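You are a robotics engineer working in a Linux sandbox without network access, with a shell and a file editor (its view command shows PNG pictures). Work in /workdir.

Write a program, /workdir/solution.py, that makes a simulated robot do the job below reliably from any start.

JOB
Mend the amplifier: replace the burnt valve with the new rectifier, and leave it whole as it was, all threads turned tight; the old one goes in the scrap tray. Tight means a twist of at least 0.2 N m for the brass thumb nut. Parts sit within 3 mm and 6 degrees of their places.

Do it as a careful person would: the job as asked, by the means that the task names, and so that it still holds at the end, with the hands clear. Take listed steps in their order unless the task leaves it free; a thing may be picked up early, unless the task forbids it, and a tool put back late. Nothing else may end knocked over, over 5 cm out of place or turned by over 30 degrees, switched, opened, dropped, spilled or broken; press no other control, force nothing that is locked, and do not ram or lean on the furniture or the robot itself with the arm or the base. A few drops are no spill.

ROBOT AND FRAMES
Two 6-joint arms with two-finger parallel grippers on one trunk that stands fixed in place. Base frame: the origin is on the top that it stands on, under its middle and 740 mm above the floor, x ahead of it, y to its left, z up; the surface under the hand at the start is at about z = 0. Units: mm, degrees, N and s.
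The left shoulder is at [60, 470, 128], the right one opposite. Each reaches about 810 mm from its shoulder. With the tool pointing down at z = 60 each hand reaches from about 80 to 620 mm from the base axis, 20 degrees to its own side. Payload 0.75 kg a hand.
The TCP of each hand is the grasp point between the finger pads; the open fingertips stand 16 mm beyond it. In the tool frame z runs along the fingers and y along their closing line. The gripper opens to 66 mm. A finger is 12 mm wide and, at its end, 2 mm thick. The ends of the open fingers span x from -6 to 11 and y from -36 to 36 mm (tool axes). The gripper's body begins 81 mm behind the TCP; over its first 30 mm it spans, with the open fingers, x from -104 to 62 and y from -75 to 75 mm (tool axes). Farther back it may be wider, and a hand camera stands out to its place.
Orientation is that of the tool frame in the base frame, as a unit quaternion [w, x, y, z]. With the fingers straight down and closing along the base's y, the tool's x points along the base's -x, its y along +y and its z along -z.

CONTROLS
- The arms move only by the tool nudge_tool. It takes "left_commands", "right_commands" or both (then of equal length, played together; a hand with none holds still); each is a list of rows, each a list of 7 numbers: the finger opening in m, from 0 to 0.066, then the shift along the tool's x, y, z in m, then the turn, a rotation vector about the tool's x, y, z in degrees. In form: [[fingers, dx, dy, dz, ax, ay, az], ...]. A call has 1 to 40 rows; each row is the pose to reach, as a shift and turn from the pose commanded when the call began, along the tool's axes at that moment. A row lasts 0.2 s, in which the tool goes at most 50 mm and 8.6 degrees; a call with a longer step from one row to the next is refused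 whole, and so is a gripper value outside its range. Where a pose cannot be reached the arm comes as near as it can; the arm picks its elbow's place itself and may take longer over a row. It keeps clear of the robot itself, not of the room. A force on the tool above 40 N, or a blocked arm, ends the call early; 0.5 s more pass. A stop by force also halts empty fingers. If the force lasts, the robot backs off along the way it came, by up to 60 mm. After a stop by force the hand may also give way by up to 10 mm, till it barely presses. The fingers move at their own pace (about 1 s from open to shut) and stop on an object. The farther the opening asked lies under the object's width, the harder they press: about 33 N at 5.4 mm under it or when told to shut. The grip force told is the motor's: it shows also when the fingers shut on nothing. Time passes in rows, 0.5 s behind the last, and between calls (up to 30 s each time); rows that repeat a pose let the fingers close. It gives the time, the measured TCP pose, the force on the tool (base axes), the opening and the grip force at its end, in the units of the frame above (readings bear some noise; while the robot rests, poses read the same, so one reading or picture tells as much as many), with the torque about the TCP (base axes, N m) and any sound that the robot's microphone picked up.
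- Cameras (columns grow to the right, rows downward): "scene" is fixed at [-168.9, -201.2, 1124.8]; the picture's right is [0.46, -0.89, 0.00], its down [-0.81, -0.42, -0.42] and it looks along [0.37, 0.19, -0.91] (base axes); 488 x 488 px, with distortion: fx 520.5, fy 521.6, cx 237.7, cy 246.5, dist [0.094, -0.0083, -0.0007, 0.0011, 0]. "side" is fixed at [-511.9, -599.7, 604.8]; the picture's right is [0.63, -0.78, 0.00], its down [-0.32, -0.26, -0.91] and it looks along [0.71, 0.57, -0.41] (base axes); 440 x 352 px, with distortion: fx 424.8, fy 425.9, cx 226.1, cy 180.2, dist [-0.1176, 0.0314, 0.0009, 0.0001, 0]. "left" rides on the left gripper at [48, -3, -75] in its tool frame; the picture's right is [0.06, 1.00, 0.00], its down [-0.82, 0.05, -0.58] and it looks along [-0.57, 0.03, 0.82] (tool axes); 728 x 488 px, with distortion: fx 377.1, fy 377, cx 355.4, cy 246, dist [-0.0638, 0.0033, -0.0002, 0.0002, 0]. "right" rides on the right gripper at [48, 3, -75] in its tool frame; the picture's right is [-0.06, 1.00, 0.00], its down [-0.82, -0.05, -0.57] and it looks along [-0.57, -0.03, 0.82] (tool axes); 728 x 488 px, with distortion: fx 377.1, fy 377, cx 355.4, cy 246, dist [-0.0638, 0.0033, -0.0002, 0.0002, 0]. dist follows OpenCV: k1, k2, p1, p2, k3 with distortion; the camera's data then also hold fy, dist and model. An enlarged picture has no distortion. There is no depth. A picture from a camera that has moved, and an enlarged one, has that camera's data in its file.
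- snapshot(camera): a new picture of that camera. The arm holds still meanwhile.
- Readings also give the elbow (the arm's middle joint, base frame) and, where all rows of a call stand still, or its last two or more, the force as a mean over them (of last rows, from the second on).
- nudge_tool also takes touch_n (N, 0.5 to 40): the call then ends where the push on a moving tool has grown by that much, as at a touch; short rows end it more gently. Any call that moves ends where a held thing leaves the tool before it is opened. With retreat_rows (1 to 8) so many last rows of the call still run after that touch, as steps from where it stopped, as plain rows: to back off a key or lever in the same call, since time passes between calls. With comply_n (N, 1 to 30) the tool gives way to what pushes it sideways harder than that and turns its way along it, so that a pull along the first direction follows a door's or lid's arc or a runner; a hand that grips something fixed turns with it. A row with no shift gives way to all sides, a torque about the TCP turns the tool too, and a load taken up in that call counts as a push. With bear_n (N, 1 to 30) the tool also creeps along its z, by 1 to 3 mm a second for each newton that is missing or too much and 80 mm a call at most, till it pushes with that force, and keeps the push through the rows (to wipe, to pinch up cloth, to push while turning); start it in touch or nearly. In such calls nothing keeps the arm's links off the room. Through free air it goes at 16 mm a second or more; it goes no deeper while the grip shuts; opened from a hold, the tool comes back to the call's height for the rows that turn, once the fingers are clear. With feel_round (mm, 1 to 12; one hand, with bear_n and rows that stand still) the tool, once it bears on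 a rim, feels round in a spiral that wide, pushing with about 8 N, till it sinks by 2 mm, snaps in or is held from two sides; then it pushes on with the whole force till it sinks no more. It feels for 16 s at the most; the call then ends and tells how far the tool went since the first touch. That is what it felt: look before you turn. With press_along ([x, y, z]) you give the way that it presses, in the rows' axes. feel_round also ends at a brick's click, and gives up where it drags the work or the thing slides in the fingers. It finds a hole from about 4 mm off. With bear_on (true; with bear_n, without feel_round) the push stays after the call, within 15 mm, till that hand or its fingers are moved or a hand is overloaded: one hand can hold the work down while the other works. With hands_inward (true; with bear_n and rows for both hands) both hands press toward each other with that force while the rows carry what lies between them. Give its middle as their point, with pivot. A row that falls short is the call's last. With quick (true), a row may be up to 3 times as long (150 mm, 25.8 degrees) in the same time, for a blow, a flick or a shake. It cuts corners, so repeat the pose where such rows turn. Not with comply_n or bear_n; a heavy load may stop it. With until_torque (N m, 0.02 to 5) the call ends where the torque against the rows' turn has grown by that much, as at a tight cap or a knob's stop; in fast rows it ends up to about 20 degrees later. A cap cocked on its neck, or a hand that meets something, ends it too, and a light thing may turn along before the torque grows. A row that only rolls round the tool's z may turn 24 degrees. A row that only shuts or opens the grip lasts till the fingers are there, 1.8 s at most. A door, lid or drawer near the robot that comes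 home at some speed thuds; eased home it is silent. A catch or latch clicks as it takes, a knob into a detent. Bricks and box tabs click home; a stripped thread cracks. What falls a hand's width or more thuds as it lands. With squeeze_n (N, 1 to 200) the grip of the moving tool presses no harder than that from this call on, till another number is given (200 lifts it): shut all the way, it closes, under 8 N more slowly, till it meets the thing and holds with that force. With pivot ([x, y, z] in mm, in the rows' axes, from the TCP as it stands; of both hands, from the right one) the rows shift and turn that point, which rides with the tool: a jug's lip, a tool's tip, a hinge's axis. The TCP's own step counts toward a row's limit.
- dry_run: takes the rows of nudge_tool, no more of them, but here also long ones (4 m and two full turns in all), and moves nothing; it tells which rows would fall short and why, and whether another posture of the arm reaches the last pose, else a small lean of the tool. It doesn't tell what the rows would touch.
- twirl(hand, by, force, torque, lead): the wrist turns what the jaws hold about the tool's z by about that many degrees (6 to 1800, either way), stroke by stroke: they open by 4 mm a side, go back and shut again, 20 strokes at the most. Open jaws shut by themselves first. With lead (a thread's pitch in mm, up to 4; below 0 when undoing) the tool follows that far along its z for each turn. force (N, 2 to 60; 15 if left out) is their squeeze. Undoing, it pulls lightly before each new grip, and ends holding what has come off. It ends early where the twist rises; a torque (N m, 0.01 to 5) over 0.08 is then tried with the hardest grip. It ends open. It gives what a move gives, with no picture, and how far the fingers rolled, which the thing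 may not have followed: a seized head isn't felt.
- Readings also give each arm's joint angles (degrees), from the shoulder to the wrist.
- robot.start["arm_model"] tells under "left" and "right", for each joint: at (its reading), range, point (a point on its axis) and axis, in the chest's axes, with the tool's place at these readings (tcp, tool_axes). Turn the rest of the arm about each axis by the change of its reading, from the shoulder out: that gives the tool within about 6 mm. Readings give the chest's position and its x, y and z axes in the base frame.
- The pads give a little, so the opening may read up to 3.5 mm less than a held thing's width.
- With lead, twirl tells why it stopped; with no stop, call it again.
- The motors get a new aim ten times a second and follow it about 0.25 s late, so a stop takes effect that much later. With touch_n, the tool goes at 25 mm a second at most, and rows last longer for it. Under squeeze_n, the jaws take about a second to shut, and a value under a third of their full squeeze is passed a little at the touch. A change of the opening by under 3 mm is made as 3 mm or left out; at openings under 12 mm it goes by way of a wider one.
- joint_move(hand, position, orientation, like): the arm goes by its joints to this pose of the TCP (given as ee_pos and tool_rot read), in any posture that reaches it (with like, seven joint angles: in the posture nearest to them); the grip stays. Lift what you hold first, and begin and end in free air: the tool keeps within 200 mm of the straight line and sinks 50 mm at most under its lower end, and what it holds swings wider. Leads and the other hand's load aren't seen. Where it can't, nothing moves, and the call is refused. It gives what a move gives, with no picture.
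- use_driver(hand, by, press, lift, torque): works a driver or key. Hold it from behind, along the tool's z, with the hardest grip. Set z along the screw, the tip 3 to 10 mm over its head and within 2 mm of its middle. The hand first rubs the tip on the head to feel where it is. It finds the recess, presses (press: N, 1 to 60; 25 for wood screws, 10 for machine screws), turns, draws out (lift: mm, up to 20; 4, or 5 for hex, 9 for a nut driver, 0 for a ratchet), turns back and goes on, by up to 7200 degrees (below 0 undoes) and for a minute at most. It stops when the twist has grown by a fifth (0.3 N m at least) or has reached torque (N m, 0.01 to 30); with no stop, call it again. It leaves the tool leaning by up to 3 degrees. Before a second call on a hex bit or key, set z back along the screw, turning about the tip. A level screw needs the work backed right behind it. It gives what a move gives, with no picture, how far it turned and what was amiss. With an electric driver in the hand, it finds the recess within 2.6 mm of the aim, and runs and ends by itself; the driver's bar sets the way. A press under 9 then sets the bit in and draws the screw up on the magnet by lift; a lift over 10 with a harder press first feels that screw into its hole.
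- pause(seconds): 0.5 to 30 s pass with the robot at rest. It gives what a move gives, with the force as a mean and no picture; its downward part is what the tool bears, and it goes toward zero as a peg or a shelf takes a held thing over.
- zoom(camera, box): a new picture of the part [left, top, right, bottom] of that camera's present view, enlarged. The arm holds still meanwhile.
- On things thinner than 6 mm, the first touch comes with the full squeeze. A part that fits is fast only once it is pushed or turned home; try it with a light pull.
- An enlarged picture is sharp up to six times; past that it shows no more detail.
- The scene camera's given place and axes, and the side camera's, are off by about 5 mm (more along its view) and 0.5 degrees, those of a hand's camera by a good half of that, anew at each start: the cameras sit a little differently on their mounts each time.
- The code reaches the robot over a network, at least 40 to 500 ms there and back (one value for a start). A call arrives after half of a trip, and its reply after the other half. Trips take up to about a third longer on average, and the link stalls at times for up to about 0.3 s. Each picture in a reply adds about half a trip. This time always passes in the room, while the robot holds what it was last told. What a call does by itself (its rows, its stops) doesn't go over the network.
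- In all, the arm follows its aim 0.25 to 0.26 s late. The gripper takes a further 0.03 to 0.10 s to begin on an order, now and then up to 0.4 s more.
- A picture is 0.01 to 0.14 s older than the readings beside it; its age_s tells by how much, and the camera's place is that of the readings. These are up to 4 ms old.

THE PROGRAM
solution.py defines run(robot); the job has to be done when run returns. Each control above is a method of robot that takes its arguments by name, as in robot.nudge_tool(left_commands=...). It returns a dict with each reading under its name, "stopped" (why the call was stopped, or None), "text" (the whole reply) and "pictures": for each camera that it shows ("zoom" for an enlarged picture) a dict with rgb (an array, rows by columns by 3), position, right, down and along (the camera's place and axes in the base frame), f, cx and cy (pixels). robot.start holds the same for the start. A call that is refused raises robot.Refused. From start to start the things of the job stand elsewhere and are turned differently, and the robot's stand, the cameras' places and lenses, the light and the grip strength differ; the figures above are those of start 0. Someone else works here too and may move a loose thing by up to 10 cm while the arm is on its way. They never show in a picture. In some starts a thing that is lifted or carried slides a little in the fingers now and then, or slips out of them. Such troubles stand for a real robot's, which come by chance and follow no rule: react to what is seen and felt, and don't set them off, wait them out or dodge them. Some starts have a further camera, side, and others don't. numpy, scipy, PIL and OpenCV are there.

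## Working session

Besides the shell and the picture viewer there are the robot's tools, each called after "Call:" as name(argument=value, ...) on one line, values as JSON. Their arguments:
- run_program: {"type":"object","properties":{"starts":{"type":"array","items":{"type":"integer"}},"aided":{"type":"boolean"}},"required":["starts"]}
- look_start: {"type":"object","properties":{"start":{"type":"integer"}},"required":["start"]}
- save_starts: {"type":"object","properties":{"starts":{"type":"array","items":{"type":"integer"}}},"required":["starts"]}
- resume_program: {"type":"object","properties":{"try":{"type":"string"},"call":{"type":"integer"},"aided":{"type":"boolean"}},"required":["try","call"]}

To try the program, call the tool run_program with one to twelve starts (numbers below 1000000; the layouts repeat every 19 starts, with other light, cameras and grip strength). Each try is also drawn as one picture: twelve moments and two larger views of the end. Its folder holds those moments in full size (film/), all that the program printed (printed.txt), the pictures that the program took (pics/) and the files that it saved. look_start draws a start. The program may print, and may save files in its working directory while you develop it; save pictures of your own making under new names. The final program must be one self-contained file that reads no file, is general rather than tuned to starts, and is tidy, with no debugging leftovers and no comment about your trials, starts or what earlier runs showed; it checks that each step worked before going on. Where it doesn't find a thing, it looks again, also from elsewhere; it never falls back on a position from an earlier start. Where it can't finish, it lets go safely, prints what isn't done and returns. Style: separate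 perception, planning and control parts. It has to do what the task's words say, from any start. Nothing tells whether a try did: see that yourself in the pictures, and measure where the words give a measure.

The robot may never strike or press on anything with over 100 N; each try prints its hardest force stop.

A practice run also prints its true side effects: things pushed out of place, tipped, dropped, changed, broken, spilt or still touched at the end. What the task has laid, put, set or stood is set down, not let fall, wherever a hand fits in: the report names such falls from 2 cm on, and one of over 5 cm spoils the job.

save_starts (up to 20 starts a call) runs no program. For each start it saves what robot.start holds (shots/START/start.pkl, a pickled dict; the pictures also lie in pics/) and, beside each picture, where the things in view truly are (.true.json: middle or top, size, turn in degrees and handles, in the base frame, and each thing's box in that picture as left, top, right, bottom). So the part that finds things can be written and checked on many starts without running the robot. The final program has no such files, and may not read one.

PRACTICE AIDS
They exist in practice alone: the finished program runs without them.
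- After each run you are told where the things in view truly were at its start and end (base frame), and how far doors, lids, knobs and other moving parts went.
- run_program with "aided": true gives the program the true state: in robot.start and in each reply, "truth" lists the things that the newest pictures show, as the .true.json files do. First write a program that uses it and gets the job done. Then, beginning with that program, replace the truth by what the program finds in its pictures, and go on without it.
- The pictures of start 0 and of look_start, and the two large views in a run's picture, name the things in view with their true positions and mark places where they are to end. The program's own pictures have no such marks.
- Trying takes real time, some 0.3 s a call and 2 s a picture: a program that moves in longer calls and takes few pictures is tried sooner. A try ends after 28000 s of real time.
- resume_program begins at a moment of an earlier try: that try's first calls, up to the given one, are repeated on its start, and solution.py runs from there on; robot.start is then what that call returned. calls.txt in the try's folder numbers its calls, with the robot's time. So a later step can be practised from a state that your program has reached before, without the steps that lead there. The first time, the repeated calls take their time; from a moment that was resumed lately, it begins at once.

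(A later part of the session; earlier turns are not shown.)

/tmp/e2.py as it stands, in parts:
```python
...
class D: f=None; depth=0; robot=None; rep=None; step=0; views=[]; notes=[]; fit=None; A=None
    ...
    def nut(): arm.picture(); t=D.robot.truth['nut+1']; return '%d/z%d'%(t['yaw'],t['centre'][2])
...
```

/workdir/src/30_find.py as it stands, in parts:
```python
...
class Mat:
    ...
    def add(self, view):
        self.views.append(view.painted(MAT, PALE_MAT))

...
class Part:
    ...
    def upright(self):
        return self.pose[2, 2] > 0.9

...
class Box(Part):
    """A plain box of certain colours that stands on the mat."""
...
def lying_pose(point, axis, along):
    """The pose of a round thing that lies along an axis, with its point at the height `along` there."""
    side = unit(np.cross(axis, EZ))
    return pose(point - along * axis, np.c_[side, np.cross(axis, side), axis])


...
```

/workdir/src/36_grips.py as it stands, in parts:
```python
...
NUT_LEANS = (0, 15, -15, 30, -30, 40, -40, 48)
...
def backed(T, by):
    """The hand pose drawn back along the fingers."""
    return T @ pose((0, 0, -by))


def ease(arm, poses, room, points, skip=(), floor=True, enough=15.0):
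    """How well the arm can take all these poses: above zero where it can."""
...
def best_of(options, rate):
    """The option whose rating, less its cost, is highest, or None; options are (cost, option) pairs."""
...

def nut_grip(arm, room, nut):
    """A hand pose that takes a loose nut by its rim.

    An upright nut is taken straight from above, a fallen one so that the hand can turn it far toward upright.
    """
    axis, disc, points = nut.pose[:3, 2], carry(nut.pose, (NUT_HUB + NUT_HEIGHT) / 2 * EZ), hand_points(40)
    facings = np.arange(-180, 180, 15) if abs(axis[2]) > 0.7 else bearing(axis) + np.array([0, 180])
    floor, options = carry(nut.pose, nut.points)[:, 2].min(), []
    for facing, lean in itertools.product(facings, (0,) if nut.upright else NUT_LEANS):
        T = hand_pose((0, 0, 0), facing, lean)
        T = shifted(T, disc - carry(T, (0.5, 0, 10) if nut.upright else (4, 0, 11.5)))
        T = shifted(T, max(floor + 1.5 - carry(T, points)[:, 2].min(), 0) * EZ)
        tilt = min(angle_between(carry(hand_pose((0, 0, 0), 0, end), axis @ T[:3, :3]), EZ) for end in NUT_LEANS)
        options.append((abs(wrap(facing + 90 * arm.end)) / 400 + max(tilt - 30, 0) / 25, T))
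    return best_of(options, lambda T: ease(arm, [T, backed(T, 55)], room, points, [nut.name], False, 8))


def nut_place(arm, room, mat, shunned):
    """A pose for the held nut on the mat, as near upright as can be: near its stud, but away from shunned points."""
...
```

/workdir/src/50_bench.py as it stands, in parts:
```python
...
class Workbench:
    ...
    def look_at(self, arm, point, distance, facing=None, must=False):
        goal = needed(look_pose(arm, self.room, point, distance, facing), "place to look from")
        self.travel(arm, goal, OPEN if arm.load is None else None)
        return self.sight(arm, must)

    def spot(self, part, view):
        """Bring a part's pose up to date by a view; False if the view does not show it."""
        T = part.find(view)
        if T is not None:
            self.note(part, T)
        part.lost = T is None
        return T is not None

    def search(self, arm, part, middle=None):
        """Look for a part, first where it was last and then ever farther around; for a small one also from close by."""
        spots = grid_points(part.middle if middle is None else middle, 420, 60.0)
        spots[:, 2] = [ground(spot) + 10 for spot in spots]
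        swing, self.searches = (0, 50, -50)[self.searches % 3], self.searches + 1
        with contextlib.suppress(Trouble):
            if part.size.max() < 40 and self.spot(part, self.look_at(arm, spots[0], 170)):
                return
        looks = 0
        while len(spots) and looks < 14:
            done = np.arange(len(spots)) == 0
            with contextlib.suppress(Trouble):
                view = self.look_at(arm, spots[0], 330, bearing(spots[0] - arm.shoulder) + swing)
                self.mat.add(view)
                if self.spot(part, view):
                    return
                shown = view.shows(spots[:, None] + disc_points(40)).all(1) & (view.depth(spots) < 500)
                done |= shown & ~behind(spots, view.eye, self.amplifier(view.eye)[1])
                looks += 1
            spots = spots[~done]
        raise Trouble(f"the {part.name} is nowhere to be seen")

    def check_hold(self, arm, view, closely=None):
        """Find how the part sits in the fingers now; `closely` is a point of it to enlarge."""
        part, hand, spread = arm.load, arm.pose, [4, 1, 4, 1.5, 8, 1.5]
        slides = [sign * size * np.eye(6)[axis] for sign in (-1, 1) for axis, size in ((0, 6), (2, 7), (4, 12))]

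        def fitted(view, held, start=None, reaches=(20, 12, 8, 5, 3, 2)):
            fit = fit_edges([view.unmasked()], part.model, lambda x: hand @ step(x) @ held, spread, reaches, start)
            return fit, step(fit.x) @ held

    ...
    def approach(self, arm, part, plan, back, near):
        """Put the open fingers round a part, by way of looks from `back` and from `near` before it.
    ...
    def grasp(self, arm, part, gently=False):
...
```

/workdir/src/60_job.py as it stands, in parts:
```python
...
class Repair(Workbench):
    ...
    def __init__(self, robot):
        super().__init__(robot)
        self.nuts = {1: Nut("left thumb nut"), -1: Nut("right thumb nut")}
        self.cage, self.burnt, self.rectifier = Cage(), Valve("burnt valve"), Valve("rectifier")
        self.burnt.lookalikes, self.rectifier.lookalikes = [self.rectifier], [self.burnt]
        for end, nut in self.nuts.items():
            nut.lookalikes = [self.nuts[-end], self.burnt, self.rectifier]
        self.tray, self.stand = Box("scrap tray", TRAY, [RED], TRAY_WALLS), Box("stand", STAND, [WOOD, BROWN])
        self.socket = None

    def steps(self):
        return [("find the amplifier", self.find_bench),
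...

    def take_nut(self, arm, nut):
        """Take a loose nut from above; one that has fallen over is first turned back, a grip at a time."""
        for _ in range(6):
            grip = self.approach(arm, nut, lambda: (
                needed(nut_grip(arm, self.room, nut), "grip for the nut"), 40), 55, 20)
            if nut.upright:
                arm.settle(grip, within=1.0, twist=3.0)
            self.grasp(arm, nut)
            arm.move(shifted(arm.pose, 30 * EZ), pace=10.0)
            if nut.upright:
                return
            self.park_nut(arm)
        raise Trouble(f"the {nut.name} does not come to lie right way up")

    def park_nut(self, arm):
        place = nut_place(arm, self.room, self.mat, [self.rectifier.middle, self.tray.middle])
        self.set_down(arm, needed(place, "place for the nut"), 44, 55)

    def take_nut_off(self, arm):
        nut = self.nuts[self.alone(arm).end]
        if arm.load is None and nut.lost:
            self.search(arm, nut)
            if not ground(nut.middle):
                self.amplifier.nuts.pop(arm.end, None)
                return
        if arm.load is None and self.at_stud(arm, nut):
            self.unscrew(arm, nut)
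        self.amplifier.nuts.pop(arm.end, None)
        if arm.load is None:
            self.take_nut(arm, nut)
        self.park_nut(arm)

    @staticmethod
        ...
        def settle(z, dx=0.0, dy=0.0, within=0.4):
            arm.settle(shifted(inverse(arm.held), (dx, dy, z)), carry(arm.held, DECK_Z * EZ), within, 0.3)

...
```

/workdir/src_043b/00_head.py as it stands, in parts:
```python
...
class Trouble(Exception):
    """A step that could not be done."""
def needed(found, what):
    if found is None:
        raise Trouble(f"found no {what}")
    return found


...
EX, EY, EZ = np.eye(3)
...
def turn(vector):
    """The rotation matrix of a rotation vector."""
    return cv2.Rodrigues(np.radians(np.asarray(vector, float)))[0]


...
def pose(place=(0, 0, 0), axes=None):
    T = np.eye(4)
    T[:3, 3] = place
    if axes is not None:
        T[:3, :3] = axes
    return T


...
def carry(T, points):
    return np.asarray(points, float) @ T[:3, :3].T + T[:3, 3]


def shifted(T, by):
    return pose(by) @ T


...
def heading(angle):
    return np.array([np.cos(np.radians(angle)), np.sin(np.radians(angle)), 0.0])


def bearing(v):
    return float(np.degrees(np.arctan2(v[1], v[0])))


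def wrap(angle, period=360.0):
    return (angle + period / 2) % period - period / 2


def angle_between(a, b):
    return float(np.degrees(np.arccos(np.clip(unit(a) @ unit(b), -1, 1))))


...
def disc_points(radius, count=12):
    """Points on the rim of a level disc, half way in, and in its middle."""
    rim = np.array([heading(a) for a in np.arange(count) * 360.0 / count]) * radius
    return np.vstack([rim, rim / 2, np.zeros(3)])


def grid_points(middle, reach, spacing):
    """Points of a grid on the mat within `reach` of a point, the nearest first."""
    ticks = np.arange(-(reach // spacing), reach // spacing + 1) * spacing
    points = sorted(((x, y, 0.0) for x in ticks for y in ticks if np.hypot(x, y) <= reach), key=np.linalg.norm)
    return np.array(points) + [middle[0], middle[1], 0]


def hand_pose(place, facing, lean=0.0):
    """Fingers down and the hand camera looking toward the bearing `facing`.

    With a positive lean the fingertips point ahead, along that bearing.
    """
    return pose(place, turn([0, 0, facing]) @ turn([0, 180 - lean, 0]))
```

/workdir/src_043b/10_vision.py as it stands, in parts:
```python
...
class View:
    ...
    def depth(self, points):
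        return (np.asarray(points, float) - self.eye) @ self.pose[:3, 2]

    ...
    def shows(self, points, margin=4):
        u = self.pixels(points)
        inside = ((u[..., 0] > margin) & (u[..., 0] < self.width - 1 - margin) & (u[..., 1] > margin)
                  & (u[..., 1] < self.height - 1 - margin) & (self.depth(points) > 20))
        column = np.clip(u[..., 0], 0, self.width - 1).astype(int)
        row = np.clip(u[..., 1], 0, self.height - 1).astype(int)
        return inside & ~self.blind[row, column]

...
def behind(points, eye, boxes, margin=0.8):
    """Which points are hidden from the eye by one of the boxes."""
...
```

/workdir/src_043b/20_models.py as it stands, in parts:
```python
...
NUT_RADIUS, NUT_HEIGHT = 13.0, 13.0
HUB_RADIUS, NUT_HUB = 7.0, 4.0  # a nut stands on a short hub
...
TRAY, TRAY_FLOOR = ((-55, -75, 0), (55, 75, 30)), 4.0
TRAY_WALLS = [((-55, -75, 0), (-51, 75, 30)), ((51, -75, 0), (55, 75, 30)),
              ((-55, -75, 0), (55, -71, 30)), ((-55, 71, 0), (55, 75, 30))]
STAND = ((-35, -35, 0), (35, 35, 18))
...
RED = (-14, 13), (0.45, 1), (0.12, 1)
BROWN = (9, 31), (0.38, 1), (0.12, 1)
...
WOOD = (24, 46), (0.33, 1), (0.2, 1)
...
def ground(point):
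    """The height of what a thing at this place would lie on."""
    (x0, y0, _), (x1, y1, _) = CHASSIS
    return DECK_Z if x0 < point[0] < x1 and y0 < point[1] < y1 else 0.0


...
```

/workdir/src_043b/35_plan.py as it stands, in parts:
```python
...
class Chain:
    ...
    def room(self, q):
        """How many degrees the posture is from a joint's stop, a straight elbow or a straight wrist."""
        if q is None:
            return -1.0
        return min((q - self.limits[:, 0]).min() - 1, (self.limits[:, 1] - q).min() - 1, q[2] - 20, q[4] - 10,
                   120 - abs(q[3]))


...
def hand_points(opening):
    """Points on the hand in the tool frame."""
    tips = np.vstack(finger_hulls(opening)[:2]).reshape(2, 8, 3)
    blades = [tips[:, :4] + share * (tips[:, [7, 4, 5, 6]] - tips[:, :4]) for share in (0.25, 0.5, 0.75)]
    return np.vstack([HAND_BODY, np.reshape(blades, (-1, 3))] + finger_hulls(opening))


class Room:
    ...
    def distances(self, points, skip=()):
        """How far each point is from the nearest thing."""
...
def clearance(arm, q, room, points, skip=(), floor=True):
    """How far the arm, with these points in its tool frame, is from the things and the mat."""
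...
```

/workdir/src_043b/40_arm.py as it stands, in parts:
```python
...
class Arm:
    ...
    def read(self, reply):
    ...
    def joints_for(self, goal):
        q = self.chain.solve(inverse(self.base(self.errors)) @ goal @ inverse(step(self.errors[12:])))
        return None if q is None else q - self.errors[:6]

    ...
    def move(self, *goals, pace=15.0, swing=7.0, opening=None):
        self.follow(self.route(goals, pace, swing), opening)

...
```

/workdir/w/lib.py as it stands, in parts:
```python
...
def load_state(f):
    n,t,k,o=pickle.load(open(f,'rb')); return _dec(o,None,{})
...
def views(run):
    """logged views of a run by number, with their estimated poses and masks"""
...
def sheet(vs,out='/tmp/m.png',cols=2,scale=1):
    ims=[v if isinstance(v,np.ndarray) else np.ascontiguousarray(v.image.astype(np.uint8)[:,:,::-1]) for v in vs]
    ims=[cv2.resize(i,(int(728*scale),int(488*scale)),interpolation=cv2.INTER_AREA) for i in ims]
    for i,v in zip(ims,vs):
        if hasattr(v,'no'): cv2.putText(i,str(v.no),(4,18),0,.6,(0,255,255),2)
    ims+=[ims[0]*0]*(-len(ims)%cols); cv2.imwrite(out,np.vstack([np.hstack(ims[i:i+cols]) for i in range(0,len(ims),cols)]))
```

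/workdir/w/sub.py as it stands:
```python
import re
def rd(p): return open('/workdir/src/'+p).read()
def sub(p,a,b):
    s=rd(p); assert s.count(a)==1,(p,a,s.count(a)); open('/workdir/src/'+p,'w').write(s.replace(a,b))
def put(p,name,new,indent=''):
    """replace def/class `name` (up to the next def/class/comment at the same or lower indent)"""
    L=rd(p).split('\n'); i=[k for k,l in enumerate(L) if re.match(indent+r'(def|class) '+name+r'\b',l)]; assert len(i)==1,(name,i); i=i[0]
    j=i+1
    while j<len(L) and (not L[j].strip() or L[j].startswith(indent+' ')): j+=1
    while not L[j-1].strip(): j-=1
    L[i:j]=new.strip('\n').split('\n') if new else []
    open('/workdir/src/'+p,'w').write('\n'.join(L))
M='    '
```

View /tmp/m.png

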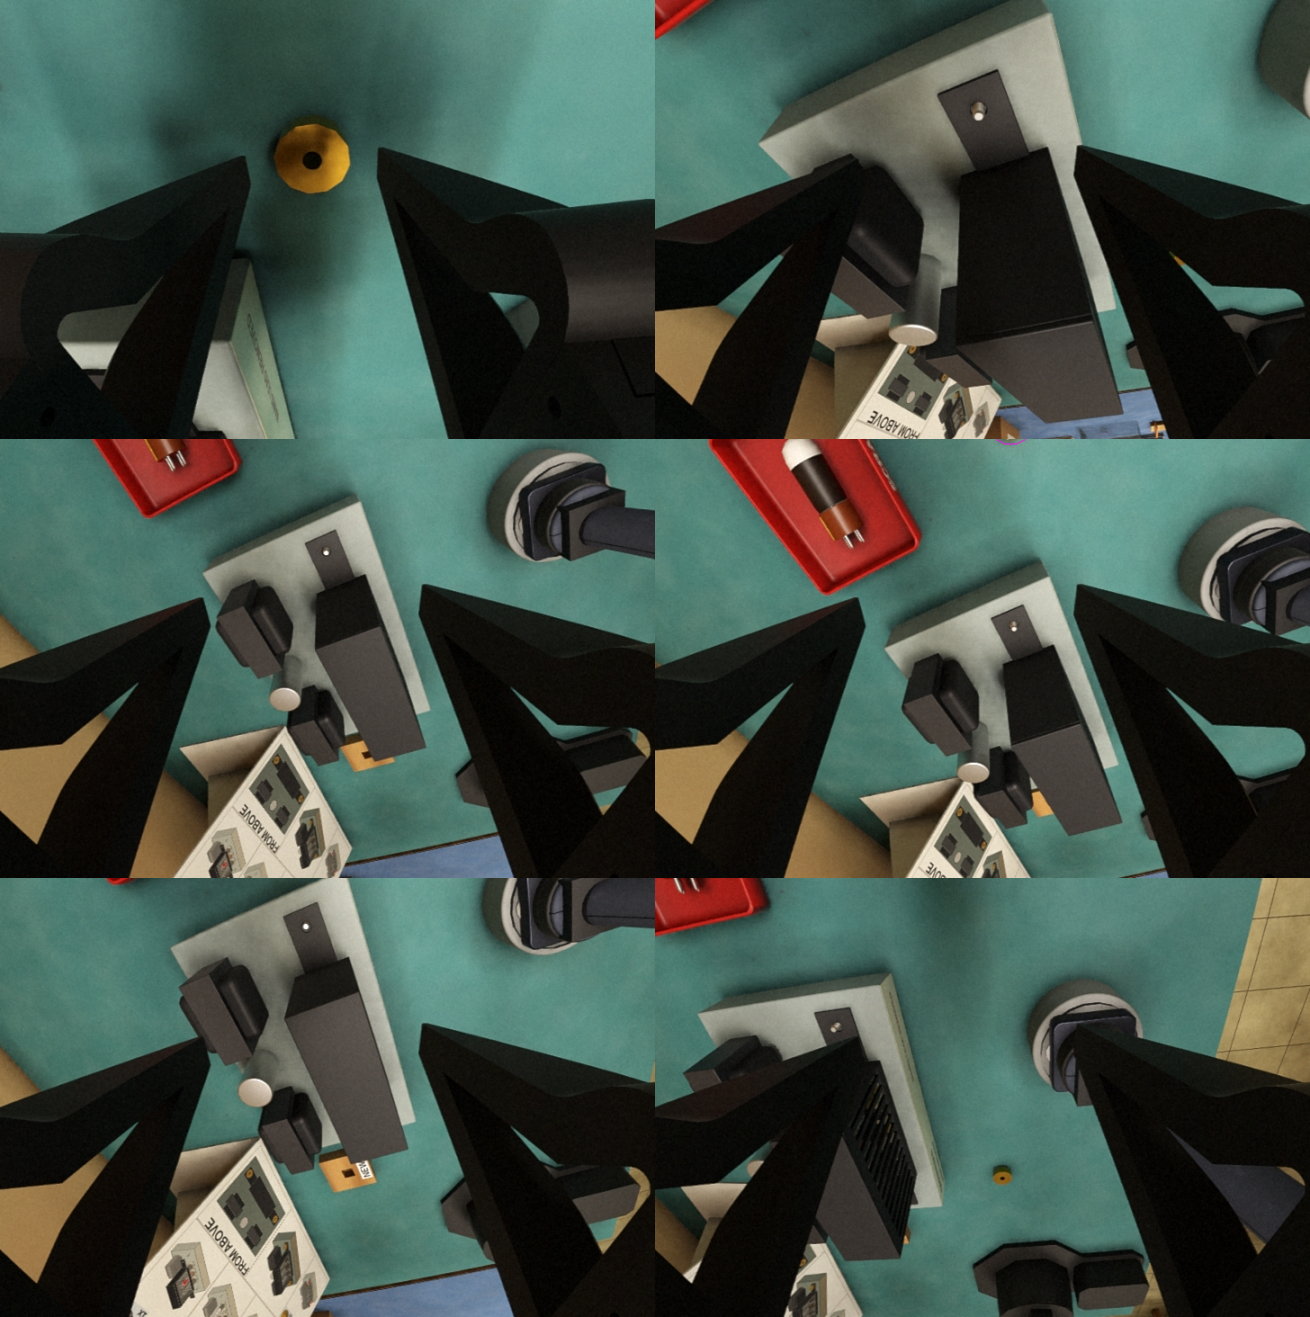

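```bash
cd /workdir; cat src/35_plan.py | head -150; sed -n 1,60p src/20_models.py
```

```text
# ======================================================================================
# Planning: postures, clearance and ways
# ======================================================================================

JOINTS = [0, 1, 3, 4, 5, 6]


class Chain:
    """The kinematics that the robot reports for an arm, in the base frame."""

    def __init__(self, model, chest):
        self.chest = chest
        self.zero = np.array(model["at"], float)[JOINTS]
        self.limits = np.array(model["range"], float)[JOINTS]
        self.axes = unit(np.array(model["axis"], float)[JOINTS])
        self.points = np.array(model["point"], float)[JOINTS]
        u, _, v = np.linalg.svd(np.array(model["tool_axes"], float).T)
        self.tool = pose(model["tcp"], u @ v)

    def frames(self, q):
        """The tool's pose, and each joint's axis and a point on it."""
        T, axes, points = self.chest, [], []
        for axis, point, angle in zip(self.axes, self.points, q - self.zero):
            axes.append(T[:3, :3] @ axis)
            points.append(T[:3, :3] @ point + T[:3, 3])
            R = turn(axis * angle)
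            T = T @ pose(point - R @ point, R)
        return T @ self.tool, np.array(axes), np.array(points)

    def forward(self, q):
        return self.frames(q)[0]

    def motion(self, q):
        """The tool's pose, and its shift and turn for a degree of each joint."""
        T, axes, points = self.frames(q)
        return T, np.vstack([np.radians(np.cross(axes, T[:3, 3] - points)).T, axes.T])

    def solve(self, goal):
        """The joint angles, elbow up, that reach the goal, or None."""
        axes, (shoulder, elbow, wrist) = self.axes, self.points[[1, 2, 4]]
        local = inverse(self.chest) @ goal
        upper, fore = elbow - shoulder, wrist - elbow
        reach = carry(local @ inverse(self.tool), wrist) - shoulder
        bend = (reach @ reach - upper @ upper - fore @ fore) / (2 * np.linalg.norm(upper) * np.linalg.norm(fore))
        if abs(bend) >= 1:
            return None
        d = np.zeros(6)
        d[0] = angle_about(axes[0], wrist - shoulder, reach)
        d[2] = np.degrees(np.arccos(bend)) - angle_between(upper, fore)
        d[1] = angle_about(axes[1], upper + turn(axes[2] * d[2]) @ fore, turn(-axes[0] * d[0]) @ reach)
        rest = (turn(axes[0] * d[0]) @ turn(axes[1] * d[1]) @ turn(axes[2] * d[2])).T @ local[:3, :3]
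        d[3] = angle_about(axes[3], self.tool[:3, 2], rest[:, 2])
        d[4] = angle_between(fore, rest[:, 2]) - angle_between(fore, self.tool[:3, 2])
        rest = (turn(axes[3] * d[3]) @ turn(axes[4] * d[4])).T @ rest
        d[5] = angle_about(axes[5], self.tool[:3, 0], rest[:, 0])
        T, J = self.motion(self.zero + d)
        return wrap(self.zero + d + np.linalg.solve(J.T @ J + 1e-3 * np.eye(6), J.T @ difference(goal, T)))

    def room(self, q):
        """How many degrees the posture is from a joint's stop, a straight elbow or a straight wrist."""
        if q is None:
            return -1.0
        return min((q - self.limits[:, 0]).min() - 1, (self.limits[:, 1] - q).min() - 1, q[2] - 20, q[4] - 10,
                   120 - abs(q[3]))


HAND_BODY = np.vstack([box_points(box) for box in (
    ((-30, -75, -111), (30, 75, -81)), ((-104, -23, -135), (-55, 23, -81)), ((34, -15, -95), (62, 15, -62)))])


def hand_points(opening):
    """Points on the hand in the tool frame."""
    tips = np.vstack(finger_hulls(opening)[:2]).reshape(2, 8, 3)
    blades = [tips[:, :4] + share * (tips[:, [7, 4, 5, 6]] - tips[:, :4]) for share in (0.25, 0.5, 0.75)]
    return np.vstack([HAND_BODY, np.reshape(blades, (-1, 3))] + finger_hulls(opening))


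class Room:
    """What stands on the bench, by name: a pose, boxes in that frame and a sideways rounding."""

    def __init__(self):
        self.things = {}

    def put(self, name, T, boxes, radius=0.0):
        boxes = np.array(boxes, float)
        self.things[name] = (inverse(T), boxes.mean(1), (boxes[:, 1] - boxes[:, 0]) / 2, radius)

    def take(self, name):
        self.things.pop(name, None)

    def distances(self, points, skip=()):
        """How far each point is from the nearest thing."""
        nearest = np.full(len(points), 1e3)
        for name, (back, middles, halves, radius) in self.things.items():
            if name not in skip:
                gaps = np.maximum(abs(carry(back, points)[:, None] - middles) - halves, 0)
                sideways = np.maximum(np.hypot(gaps[..., 0], gaps[..., 1]) - radius, 0)
                nearest = np.minimum(nearest, np.hypot(sideways, gaps[..., 2]).min(1))
        return nearest


def clearance(arm, q, room, points, skip=(), floor=True):
    """How far the arm, with these points in its tool frame, is from the things and the mat."""
    T, joints = arm.true_pose(q), arm.joint_places(q)
    body = carry(T, points)
    links = np.vstack([np.linspace(joints[2], joints[4], 8), np.linspace(joints[4], carry(T, (0, 0, -125)), 3)])
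    gap = min(room.distances(body, skip).min(), room.distances(links, skip).min() - 35, links[:, 2].min() - 35)
    return min(gap, body[:, 2].min() if floor else carry(T, HAND_BODY)[:, 2].min())


def joint_line(arm, first, last, pace=40.0, swing=7.5):
    """Postures, a row apart, on the straight line between two postures."""
    poses = [arm.chain.forward(q) for q in np.linspace(first, last, 7)]
    shift, angle = np.max([np.linalg.norm(difference(a, b).reshape(2, 3), axis=1) for a, b in zip(poses, poses[1:])], 0)
    return list(np.linspace(first, last, int(6 * max(shift / pace, angle / swing)) + 2)[1:])


class Ways:
    """Ways for an arm, with these points in its tool frame, from where it is to a goal."""

    def __init__(self, arm, goal, room, points):
        self.arm, self.room, self.points = arm, room, points
        self.start, self.goal = arm.pose, goal
        self.first, self.last = arm.q, arm.joints_for(goal)
        self.margin, self.ends = 25.0, None
        if arm.chain.room(self.last) >= 0 and self.gap(self.last) > 0:
            self.ends = [(self.start[:3, 3], self.gap(self.first) - 2), (goal[:3, 3], self.gap(self.last) - 2)]

    def gap(self, q):
        return clearance(self.arm, q, self.room, self.points)

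    def clear(self, q):
        """Whether a posture keeps the margin; near a tight end, less will do."""
        place = self.arm.true_pose(q)[:3, 3]
        return self.gap(q) >= min([self.margin] + [gap + 0.15 * np.linalg.norm(place - end) for end, gap in self.ends])

    def through(self, stops):
        """The path through these postures, or None if it is not clear."""
        if not all(self.arm.chain.room(q) >= 0 and self.clear(q) for q in stops[1:-1]):
            return None
        path = [q for a, b in zip(stops, stops[1:]) for q in joint_line(self.arm, a, b)]
        halves = [(q + p) / 2 for q, p in zip(path, [stops[0]] + path)]
        return path if all(map(self.clear, halves[2::5] + path + halves)) else None

    def raised(self, T, by, aside=(0, 0)):
        """The posture of the pose lifted; where that is out of reach, leaning outward as well."""
        outward = np.cross(unit((T[:3, 3] - self.arm.shoulder) * [1, 1, 0]), EZ)
        for lean in (0, 10, 20, 35):

# ======================================================================================
# Perception: the shapes of the things
# ======================================================================================

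DECK_Z = 50.0
STUD_Y = 112.0
NUT_RADIUS, NUT_HEIGHT = 13.0, 13.0
HUB_RADIUS, NUT_HUB = 7.0, 4.0  # a nut stands on a short hub
NUT_SEAT_Z, THREAD_TOP, STUD_TOP = 53.0, 59.0, 62.0
CHASSIS = ((-45, -140, 8), (125, 140, DECK_Z))
CAGE = ((-26.8, -74.7, DECK_Z), (26.8, 74.7, 156))
FLANGES = [((-16, -126.8, DECK_Z), (16, -74.7, 53)), ((-16, 74.7, DECK_Z), (16, 126.8, 53))]
CORES = [((78.2, -112.8, DECK_Z), (105.9, -37.1, 112)), ((78.2, 37.1, DECK_Z), (105.9, 112.8, 112))]
BELLS = [((66, -107, 49), (119, -43, 107)), ((66, 43, 49), (119, 107, 107))]
CAPACITOR = ((79, -16, DECK_Z), (111, 16, 108))
SOCKET_Y, SOCKET_Z = 46.0, 64.0
SOCKETS = [((-16, y - 16, DECK_Z), (16, y + 16, SOCKET_Z)) for y in (-SOCKET_Y, 0, SOCKET_Y)]

# A valve's frame has its origin between the pin tips, z toward the dome and its stripe at -x.
PIN_LENGTH, BASE_TOP, SHOULDER, VALVE_LENGTH = 12.0, 36.0, 80.0, 94.0
BASE_RADIUS, GLASS_RADIUS = 15.0, 14.5

TRAY, TRAY_FLOOR = ((-55, -75, 0), (55, 75, 30)), 4.0
TRAY_WALLS = [((-55, -75, 0), (-51, 75, 30)), ((51, -75, 0), (55, 75, 30)),
              ((-55, -75, 0), (55, -71, 30)), ((-55, 71, 0), (55, 75, 30))]
STAND = ((-35, -35, 0), (35, 35, 18))
# The leaflet's frame has its origin in the middle of its foot; its face leans back.
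LEAFLET, LEAFLET_LEAN = ((0, -210, 0), (120, 210, 300)), pose(axes=turn([0, 28, 0]))

DECK_TINT = np.array([1.02, 1.035, 0.945])  # its red, green and blue over their mean
# Colours as ranges of hue, saturation and value.
MAT = (130, 205), (0.16, 1), (0.06, 1)
PALE_MAT = (150, 200), (0.04, 1), (0.98, 1)
RED = (-14, 13), (0.45, 1), (0.12, 1)
BROWN = (9, 31), (0.38, 1), (0.12, 1)
RUST = (11, 23), (0.6, 1), (0.15, 1)
DIM_BROWN = (-20, 48), (0.3, 1), (0.03, 1)
GREY = (0, 360), (0, 0.2), (0.18, 1)
BEIGE = (15, 115), (0, 0.42), (0.18, 1)
WOOD = (24, 46), (0.33, 1), (0.2, 1)
BRASS = (26, 100), (0.42, 1), (0.05, 1)
PALE_BRASS = (45, 75), (0.1, 1), (0.96, 1)
GLARE = (0, 360), (0, 1), (0.96, 1)
PAPER = (0, 110), (0, 0.3), (0.4, 1)


def seated_valve(socket):
    return pose((0, socket * SOCKET_Y, SOCKET_Z - PIN_LENGTH))


def on_stud(end, z):
    return pose((0, end * STUD_Y, z))


def ground(point):
    """The height of what a thing at this place would lie on."""
    (x0, y0, _), (x1, y1, _) = CHASSIS
    return DECK_Z if x0 < point[0] < x1 and y0 < point[1] < y1 else 0.0
```

```bash
cd /workdir; cat > /tmp/a.py <<'E'
exec(open('/workdir/w/lib.py').read())
V=views('047_start109')
sheet([V[n] for n in (14,15,16,17)],cols=2,scale=.9)
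R=load_state('/workdir/runs/047_start109/st_0069_take_nut.pkl')
arm=R.left; nut=R.nuts[1]; print(np.round(nut.pose,2)); print(list(R.room.things) if hasattr(R.room,'things') else R.room.__dict__.keys())
axis, disc, points = nut.pose[:3, 2], carry(nut.pose, (NUT_HUB + NUT_HEIGHT) / 2 * EZ), hand_points(40)
floor=carry(nut.pose, nut.points)[:, 2].min(); print('floor',floor)
for facing in range(-180,180,15):
  out=[]
  for lean in (0,8,-8,15,-15):
    T = hand_pose((0, 0, 0), facing, lean)
    T = shifted(T, disc - carry(T, (0.5, 0, 10)))
    T = shifted(T, max(floor + 1.5 - carry(T, points)[:, 2].min(), 0) * EZ)
    q=arm.joints_for(T)
    out.append('%5.0f %5.1f %5.1f |'%(arm.chain.room(q),clearance(arm,q,R.room,points,[nut.name],False),R.room.distances(carry(T,points),[nut.name]).min()))
  print(facing,*out)
E
OMP_NUM_THREADS=1 python3 /tmp/a.py
```

```text
[[  1.    -0.    -0.   -23.67]
 [  0.     1.     0.   127.55]
 [  0.    -0.     1.    49.48]
 [  0.     0.     0.     1.  ]]
['left drum', 'left box', 'right drum', 'right box', 'mast foot', 'mast', 'unseen', 'chassis', 'valve cage', 'valves', 'stud 1', 'right thumb nut', 'stud -1', 'scrap tray', 'stand', 'rectifier', 'leaflet', 'left thumb nut']
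floor 49.48063589951148
-180    47   0.0   0.0 |    48   0.0   0.0 |    47   0.0   0.0 |    50   0.0   0.0 |    48   0.0   0.0 |
-165    47   0.0   0.0 |    46   0.0   0.0 |    49   0.0   0.0 |    46   0.0   0.0 |    52   0.0   0.0 |
-150    47   0.0   0.0 |    43   0.0   0.0 |    51   0.0   0.0 |    42   0.0   0.0 |    56   0.0   0.0 |
-135    47   0.0   0.0 |    41   0.0   0.0 |    53   0.0   0.0 |    37   0.0   0.0 |    56   0.0   0.0 |
-120    47   0.0   0.0 |    39   0.0   0.0 |    55   0.0   0.0 |    33   0.0   0.0 |    53   0.0   0.0 |
-105    47   0.0   0.0 |    38   0.0   0.0 |    56   0.0   0.0 |    30   1.0   1.0 |    52   0.0   0.0 |
-90    47   0.0   0.0 |    37   0.0   0.0 |    56   0.0   0.0 |    29   1.0   1.0 |    51   0.0   0.0 |
-75    47   0.0   0.0 |    38   1.0   1.0 |    56   0.0   0.0 |    29   1.0   1.0 |    51   0.0   0.0 |
-60    47   0.0   0.0 |    38   1.1   1.1 |    55   0.0   0.0 |    31   1.0   1.0 |    52   0.0   0.0 |
-45    47   0.0   0.0 |    40   1.0   1.0 |    54   0.0   0.0 |    35   1.0   1.0 |    54   0.0   0.0 |
-30    47   0.0   0.0 |    42   1.0   1.0 |    53   0.0   0.0 |    39   1.0   1.0 |    57   0.0   0.0 |
-15    47   0.0   0.0 |    44   0.0   0.0 |    50   0.0   0.0 |    43   1.0   1.0 |    54   0.0   0.0 |
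0    47   0.0   0.0 |    47   0.0   0.0 |    48   0.0   0.0 |    48   0.0   0.0 |    50   0.0   0.0 |
15    47   0.0   0.0 |    49   0.0   0.0 |    46   0.0   0.0 |    52   0.0   0.0 |    46   0.0   0.0 |
30    46   0.0   0.0 |    51   0.0   0.0 |    43   0.0   0.0 |    46   0.0   0.0 |    41   0.0   0.0 |
45    45   0.0   0.0 |    38   0.0   0.0 |    41   0.0   0.0 |    34   0.0   0.0 |    37   0.0   0.0 |
60    30   0.0   0.0 |    25   0.0   0.0 |    36   0.0   0.0 |    22   0.0   0.0 |    33   0.0   0.0 |
75    14   0.0   0.0 |    12   0.0   0.0 |    19   0.0   0.0 |    10   0.0   0.0 |    24   0.0   0.0 |
90    -1   0.0   0.0 |    -1   0.0   0.0 |     0   0.4   0.4 |    -2   0.0   0.0 |     2   0.6   0.6 |
105     4   0.0   0.0 |     2   0.0   0.0 |     6   0.0   0.0 |     1   0.0   0.0 |     9   1.6   1.6 |
120    19   0.0   0.0 |    15   0.0   0.0 |    24   1.3   1.3 |    13   0.0   0.0 |    31   1.8   1.8 |
135    34   0.0   0.0 |    28   0.0   0.0 |    40   1.8   1.8 |    25   0.0   0.0 |    34   1.8   1.8 |
150    46   0.0   0.0 |    41   0.0   0.0 |    42   0.0   0.0 |    37   0.0   0.0 |    39   1.8   1.8 |
165    47   0.0   0.0 |    50   0.0   0.0 |    44   0.0   0.0 |    49   0.0   0.0 |    43   1.8   1.8 |
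```

View /tmp/m.png

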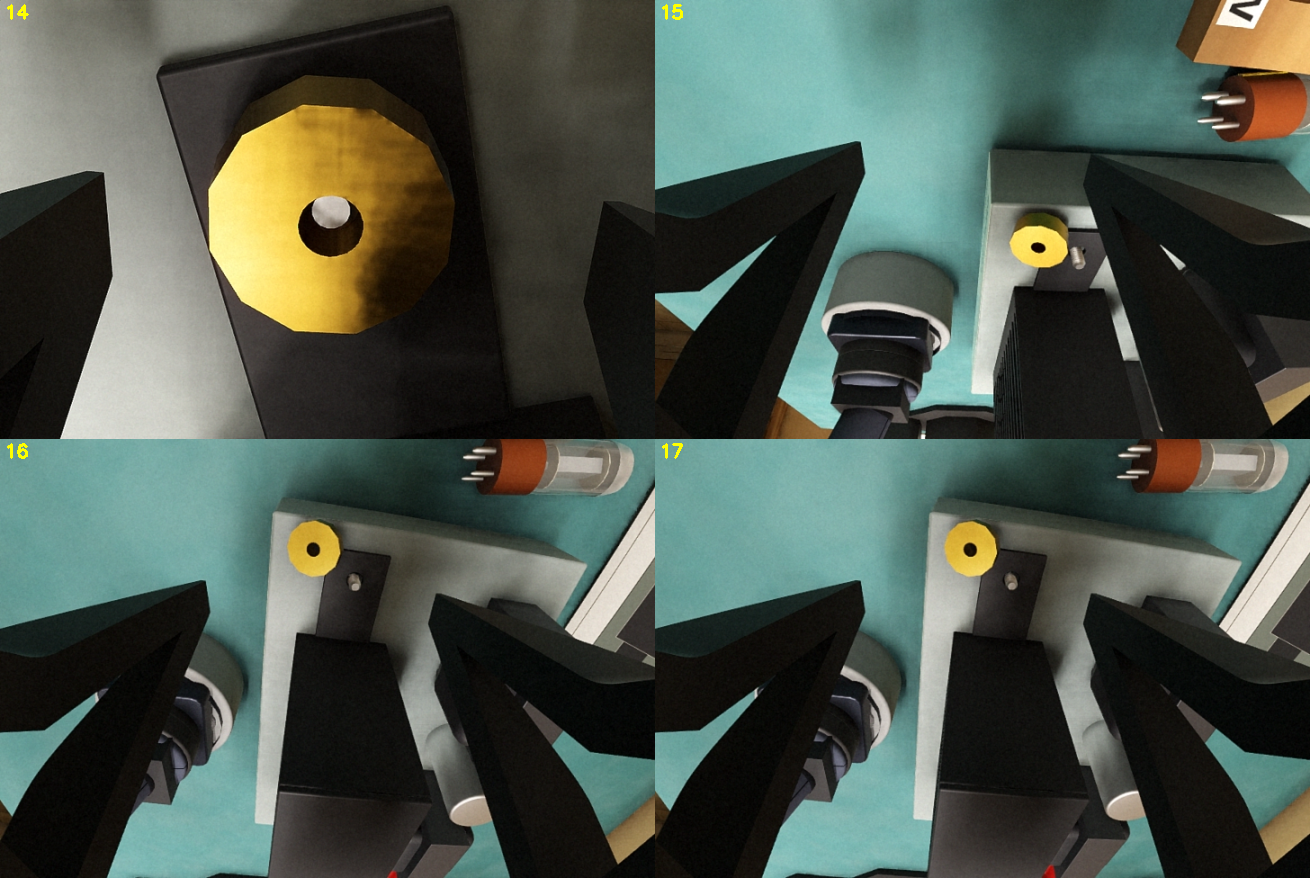

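```bash
cd /workdir; cp -r src src_047; cat > /tmp/ed.py <<'E'
exec(open('/workdir/w/sub.py').read())
put('36_grips.py','nut_grip','''def nut_grip(arm, room, nut):
    """A hand pose that takes a loose nut by its rim.

    An upright nut is taken straight from above if there is room for that, and a fallen one
    so that the hand can turn it far toward upright.
    """
    axis, disc, points = nut.pose[:3, 2], carry(nut.pose, (NUT_HUB + NUT_HEIGHT) / 2 * EZ), hand_points(40)
    facings = np.arange(-180, 180, 15) if abs(axis[2]) > 0.7 else bearing(axis) + np.array([0, 180])
    floor, options = max(carry(nut.pose, nut.points)[:, 2].min(), ground(disc)), []
    for facing, lean, rise in itertools.product(facings, NUT_LEANS, (1.5, 4.5)):
        T = hand_pose((0, 0, 0), facing, lean)
        T = shifted(T, disc - carry(T, (0.5, 0, 10) if nut.upright and not lean else (4, 0, 11.5)))
        T = shifted(T, max(floor + rise - carry(T, points)[:, 2].min(), 0) * EZ)
        tilt = min(angle_between(carry(hand_pose((0, 0, 0), 0, end), axis @ T[:3, :3]), EZ) for end in NUT_LEANS)
        awkward = (0.8 + abs(lean) / 100) * (lean != 0) if nut.upright else max(tilt - 30, 0) / 25
        options.append((abs(wrap(facing + 90 * arm.end)) / 400 + awkward + 0.5 * (rise > 2), T))
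    return best_of(options, lambda T: ease(arm, [T, backed(T, 55)], room, points, [nut.name], False, 8))
''')
E
python3 /tmp/ed.py; cat > /tmp/a.py <<'E'
exec(open('/workdir/w/lib.py').read())
import sys
R=load_state('/workdir/runs/047_start109/st_0069_take_nut.pkl')
arm=R.left; nut=R.nuts[1]
t=time.time(); T=nut_grip(arm,R.room,nut); print(np.round(T,2), time.time()-t)
for kind in ('up','down','rim0','rim90'):
  print(kind)
  for y in (200,170,156,135,120,105,92,60,20):
    row=''
    for x in (-90,-62,-38,-20,0,20,40,55,80,100):
        g=ground((x,y)); p=np.array([x,y,g],float)
        if g and abs(x)<16 and 75<y<127: p[2]+=3
        nut.pose={'up':pose(p),'down':pose(p+13*EZ,turn(180*EX)),'rim0':lying_pose(p+13*EZ,heading(0),8),'rim90':lying_pose(p+13*EZ,heading(90),8)}[kind]
        pts=carry(nut.pose,nut.points); pts[:,2]=np.maximum(pts[:,2],p[2]+4)
        if R.room.distances(pts,[nut.name]).min()<=0: row+='    #    '; continue
        T=nut_grip(arm,R.room,nut)
        row+='   ---   ' if T is None else '%4d/%-3d '%(bearing(-T[:3,0]),angle_between(T[:3,2],-EZ))
    print('%4d'%y,row,flush=True)
E
OMP_NUM_THREADS=1 timeout 560 python3 /tmp/a.py
```

```text
[[ -0.     1.     0.   -23.67]
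 [  0.97   0.    -0.26 126.67]
 [ -0.26   0.    -0.97  70.12]
 [  0.     0.     0.     1.  ]] 1.854341983795166
up
 200  -90/0    -90/0    -90/0    -90/0    -90/0   -165/0       #        #        #        #    
 170  -90/0    -90/0   -105/0     75/0     75/0     90/0      ---       #        #        #    
 156 -105/0    -29/0    119/0   -105/40    90/15   -90/15     ---       #        #        #    
 135 -150/0    -14/0   -105/0    135/0    -90/15    45/0    -75/0    -75/0    -75/0    -90/0   
 120 -180/0   -180/15   150/0    -75/15   -90/15  -105/15   -75/15   -75/15      #        #    
 105  105/0    -14/48   -59/15   -14/30   -90/15   -75/15   -59/30      #        #        #    
  92  -75/0      ---    -59/15   -90/15   -90/15   -90/15   -59/48      #        #        #    
  60  -75/30     ---       #        #        #        #       ---       #        #        #    
  20     #        #        #        #        #        #       ---      ---       #        #    
down
 200 -135/40  -135/40  -150/40   -29/48   -29/48  -180/40      #        #        #        #    
 170  -59/48  -135/48   -45/48   -45/48   -45/48   -45/48     ---       #        #        #    
 156  -59/48   -59/48   -59/48  -105/40  -105/40   -90/15     ---       #        #        #    
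 135  -59/48   -29/48   -45/48  -105/48  -105/48  -105/48  -105/48   -90/48   -90/48   -90/48  
 120  -59/48  -180/40  -119/48   -59/48  -105/48  -119/48  -105/48   -90/48      #        #    
 105  -59/48   -14/48  -119/48     0/48  -105/48   -59/48   -45/48      #        #        #    
  92  -59/48   150/30   -59/48  -105/48  -105/48   -90/48   -59/48      #        #        #    
  60  -59/48     ---       #        #        #        #       ---       #        #        #    
  20     #        #        #        #        #        #       ---      ---       #        #    
rim0
 200    0/15     0/15     0/15     0/15     0/15     0/15      #        #        #        #    
 170    0/15     0/15     ---      ---      ---      ---      ---       #        #        #    
 156    0/15     0/15     ---      ---      ---      ---      ---       #        #        #    
 135    0/0      0/15     0/15     0/15   180/30     0/15   180/15     ---      ---      ---   
 120    0/0      0/15     0/30     0/40     0/48     ---      ---      ---       #        #    
 105    0/0      0/0      0/30     ---      ---      ---      ---      ---       #        #    
  92  180/0    180/0      0/30     ---      ---      ---      ---      ---       #        #    
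  60    ---      ---      ---       #        #        #       ---      ---       #        #    
  20     #        #       ---       #        #        #     180/15     ---       #        #    
rim90
 200  -90/15   -90/15   -90/15   -90/15   -90/15     ---       #        #        #        #    
 170  -90/15   -90/15   -90/15   -90/15   -90/15   -90/15      #        #        #        #    
 156  -90/15   -90/15   -90/15   -90/15    90/15   -90/15     ---       #        #       ---   
 135  -90/15     ---    -90/30   -90/30   -90/30   -90/30   -90/30   -90/30   -90/30   -90/30  
 120  -90/15     ---    -90/30     ---       #     -90/48   -90/30   -90/30      #        #    
 105  -90/15     ---    -90/30    90/30      #     -90/48     ---       #        #        #    
  92  -90/15     ---    -90/30   -90/30   -90/30   -90/30     ---       #        #        #    
  60    ---      ---       #        #        #        #       ---       #        #        #    
  20     #        #        #        #        #        #       ---      ---       #        #    
```

```bash
cd /workdir; cat > /tmp/ed.py <<'E'
exec(open('/workdir/w/sub.py').read())
sub('60_job.py','''    def take_nut(self, arm, nut):
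        """Take a loose nut from above; one that has fallen over is first turned back, a grip at a time."""
        for _ in range(6):
            grip = self.approach(arm, nut, lambda: (
                needed(nut_grip(arm, self.room, nut), "grip for the nut"), 40), 55, 20)
            if nut.upright:
                arm.settle(grip, within=1.0, twist=3.0)
            self.grasp(arm, nut)
            arm.move(shifted(arm.pose, 30 * EZ), pace=10.0)
            if nut.upright:
                return
            self.park_nut(arm)
''','''    def pick_nut(self, arm, nut):
        """Pick a loose nut up; True if it stood upright on the mat and is held straight from above."""
        grip = self.approach(arm, nut, lambda: (needed(nut_grip(arm, self.room, nut), "grip for the nut"), 40), 55, 20)
        straight = nut.upright and not ground(nut.middle) and angle_between(grip[:3, 2], -EZ) < 7
        if straight:
            arm.settle(grip, within=1.0, twist=3.0)
        self.grasp(arm, nut)
        arm.move(shifted(arm.pose, 30 * EZ), pace=10.0)
        return straight

    def take_nut(self, arm, nut):
        """Take a loose nut from above; one that has fallen over is first turned back, a grip at a time."""
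        for _ in range(6):
            if self.pick_nut(arm, nut):
                return
            self.park_nut(arm)
''')
sub('60_job.py','''        if arm.load is None:
            self.take_nut(arm, nut)
        self.park_nut(arm)
''','''        if arm.load is None:
            self.pick_nut(arm, nut)
        self.park_nut(arm)
''')
sub('60_job.py','''        for end, nut in self.nuts.items():
            nut.lookalikes = [self.nuts[-end], self.burnt, self.rectifier]
        self.tray, self.stand = Box("scrap tray", TRAY, [RED], TRAY_WALLS), Box("stand", STAND, [WOOD, BROWN])
''','''        self.tray, self.stand = Box("scrap tray", TRAY, [RED], TRAY_WALLS), Box("stand", STAND, [WOOD, BROWN])
        for end, nut in self.nuts.items():
            nut.lookalikes = [self.nuts[-end], self.burnt, self.rectifier, self.stand]
''')
put('50_bench.py','search','''    def search(self, arm, part, middle=None):
        """Look for a part, first where it was last and then ever farther around.

        A small part counts as found only once it is seen from close by.
        """
        spots = grid_points(part.middle if middle is None else middle, 420, 60.0)
        spots[:, 2] = [ground(spot) + 10 for spot in spots]
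        swing, self.searches = (0, 50, -50)[self.searches % 3], self.searches + 1
        small, last, looks = part.size.max() < 40, part.pose, 0
        if small and self.seen_closely(arm, part, spots[0]):
            return
        spots = np.vstack([spots[:1], spots[1:][self.room.distances(spots[1:], [part.name]) > 0]])
        while len(spots) and looks < 14:
            done = np.arange(len(spots)) == 0
            with contextlib.suppress(Trouble):
                view = self.look_at(arm, spots[0], 330, bearing(spots[0] - arm.shoulder) + swing)
                self.mat.add(view)
                if self.spot(part, view) and (not small or self.seen_closely(arm, part, part.middle)):
                    return
                shown = view.shows(spots[:, None] + disc_points(40)).all(1) & (view.depth(spots) < 500)
                done |= shown & ~behind(spots, view.eye, self.amplifier(view.eye)[1])
                looks += 1
            part.pose, part.lost, spots = last, True, spots[~done]
        raise Trouble(f"the {part.name} is nowhere to be seen")

    def seen_closely(self, arm, part, point):
        with contextlib.suppress(Trouble):
            return self.spot(part, self.look_at(arm, point, 170))
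        return False
''',True)
E
cat w/sub.py; python3 /tmp/ed.py; sed -n '/def search/,/def check_hold/p' src/50_bench.py; awk 'length>120' src/*
```

```text
import re
def rd(p): return open('/workdir/src/'+p).read()
def sub(p,a,b):
    s=rd(p); assert s.count(a)==1,(p,a,s.count(a)); open('/workdir/src/'+p,'w').write(s.replace(a,b))
def put(p,name,new,indent=''):
    """replace def/class `name` (up to the next def/class/comment at the same or lower indent)"""
    L=rd(p).split('\n'); i=[k for k,l in enumerate(L) if re.match(indent+r'(def|class) '+name+r'\b',l)]; assert len(i)==1,(name,i); i=i[0]
    j=i+1
    while j<len(L) and (not L[j].strip() or L[j].startswith(indent+' ')): j+=1
    while not L[j-1].strip(): j-=1
    L[i:j]=new.strip('\n').split('\n') if new else []
    open('/workdir/src/'+p,'w').write('\n'.join(L))
M='    '
    def search(self, arm, part, middle=None):
        """Look for a part, first where it was last and then ever farther around; for a small one also from close by."""
        spots = grid_points(part.middle if middle is None else middle, 420, 60.0)
        spots[:, 2] = [ground(spot) + 10 for spot in spots]
        swing, self.searches = (0, 50, -50)[self.searches % 3], self.searches + 1
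        with contextlib.suppress(Trouble):
            if part.size.max() < 40 and self.spot(part, self.look_at(arm, spots[0], 170)):
                return
        looks = 0
        while len(spots) and looks < 14:
            done = np.arange(len(spots)) == 0
            with contextlib.suppress(Trouble):
                view = self.look_at(arm, spots[0], 330, bearing(spots[0] - arm.shoulder) + swing)
                self.mat.add(view)
                if self.spot(part, view):
                    return
                shown = view.shows(spots[:, None] + disc_points(40)).all(1) & (view.depth(spots) < 500)
                done |= shown & ~behind(spots, view.eye, self.amplifier(view.eye)[1])
                looks += 1
            spots = spots[~done]
        raise Trouble(f"the {part.name} is nowhere to be seen")

    def check_hold(self, arm, view, closely=None):Traceback (most recent call last):
  File "/tmp/ed.py", line 45, in <module>
    put('50_bench.py','search','''    def search(self, arm, part, middle=None):
    ~~~^^^^^^^^^^^^^^^^^^^^^^^^^^^^^^^^^^^^^^^^^^^^^^^^^^^^^^^^^^^^^^^^^^^^^^^^
            """Look for a part, first where it was last and then ever farther around.
            ^^^^^^^^^^^^^^^^^^^^^^^^^^^^^^^^^^^^^^^^^^^^^^^^^^^^^^^^^^^^^^^^^^^^^^^^^
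    ...<26 lines>...
            return False
            ^^^^^^^^^^^^
    ''',True)
    ^^^^^^^^^
  File "<string>", line 7, in put
TypeError: unsupported operand type(s) for +: 'bool' and 'str'
```

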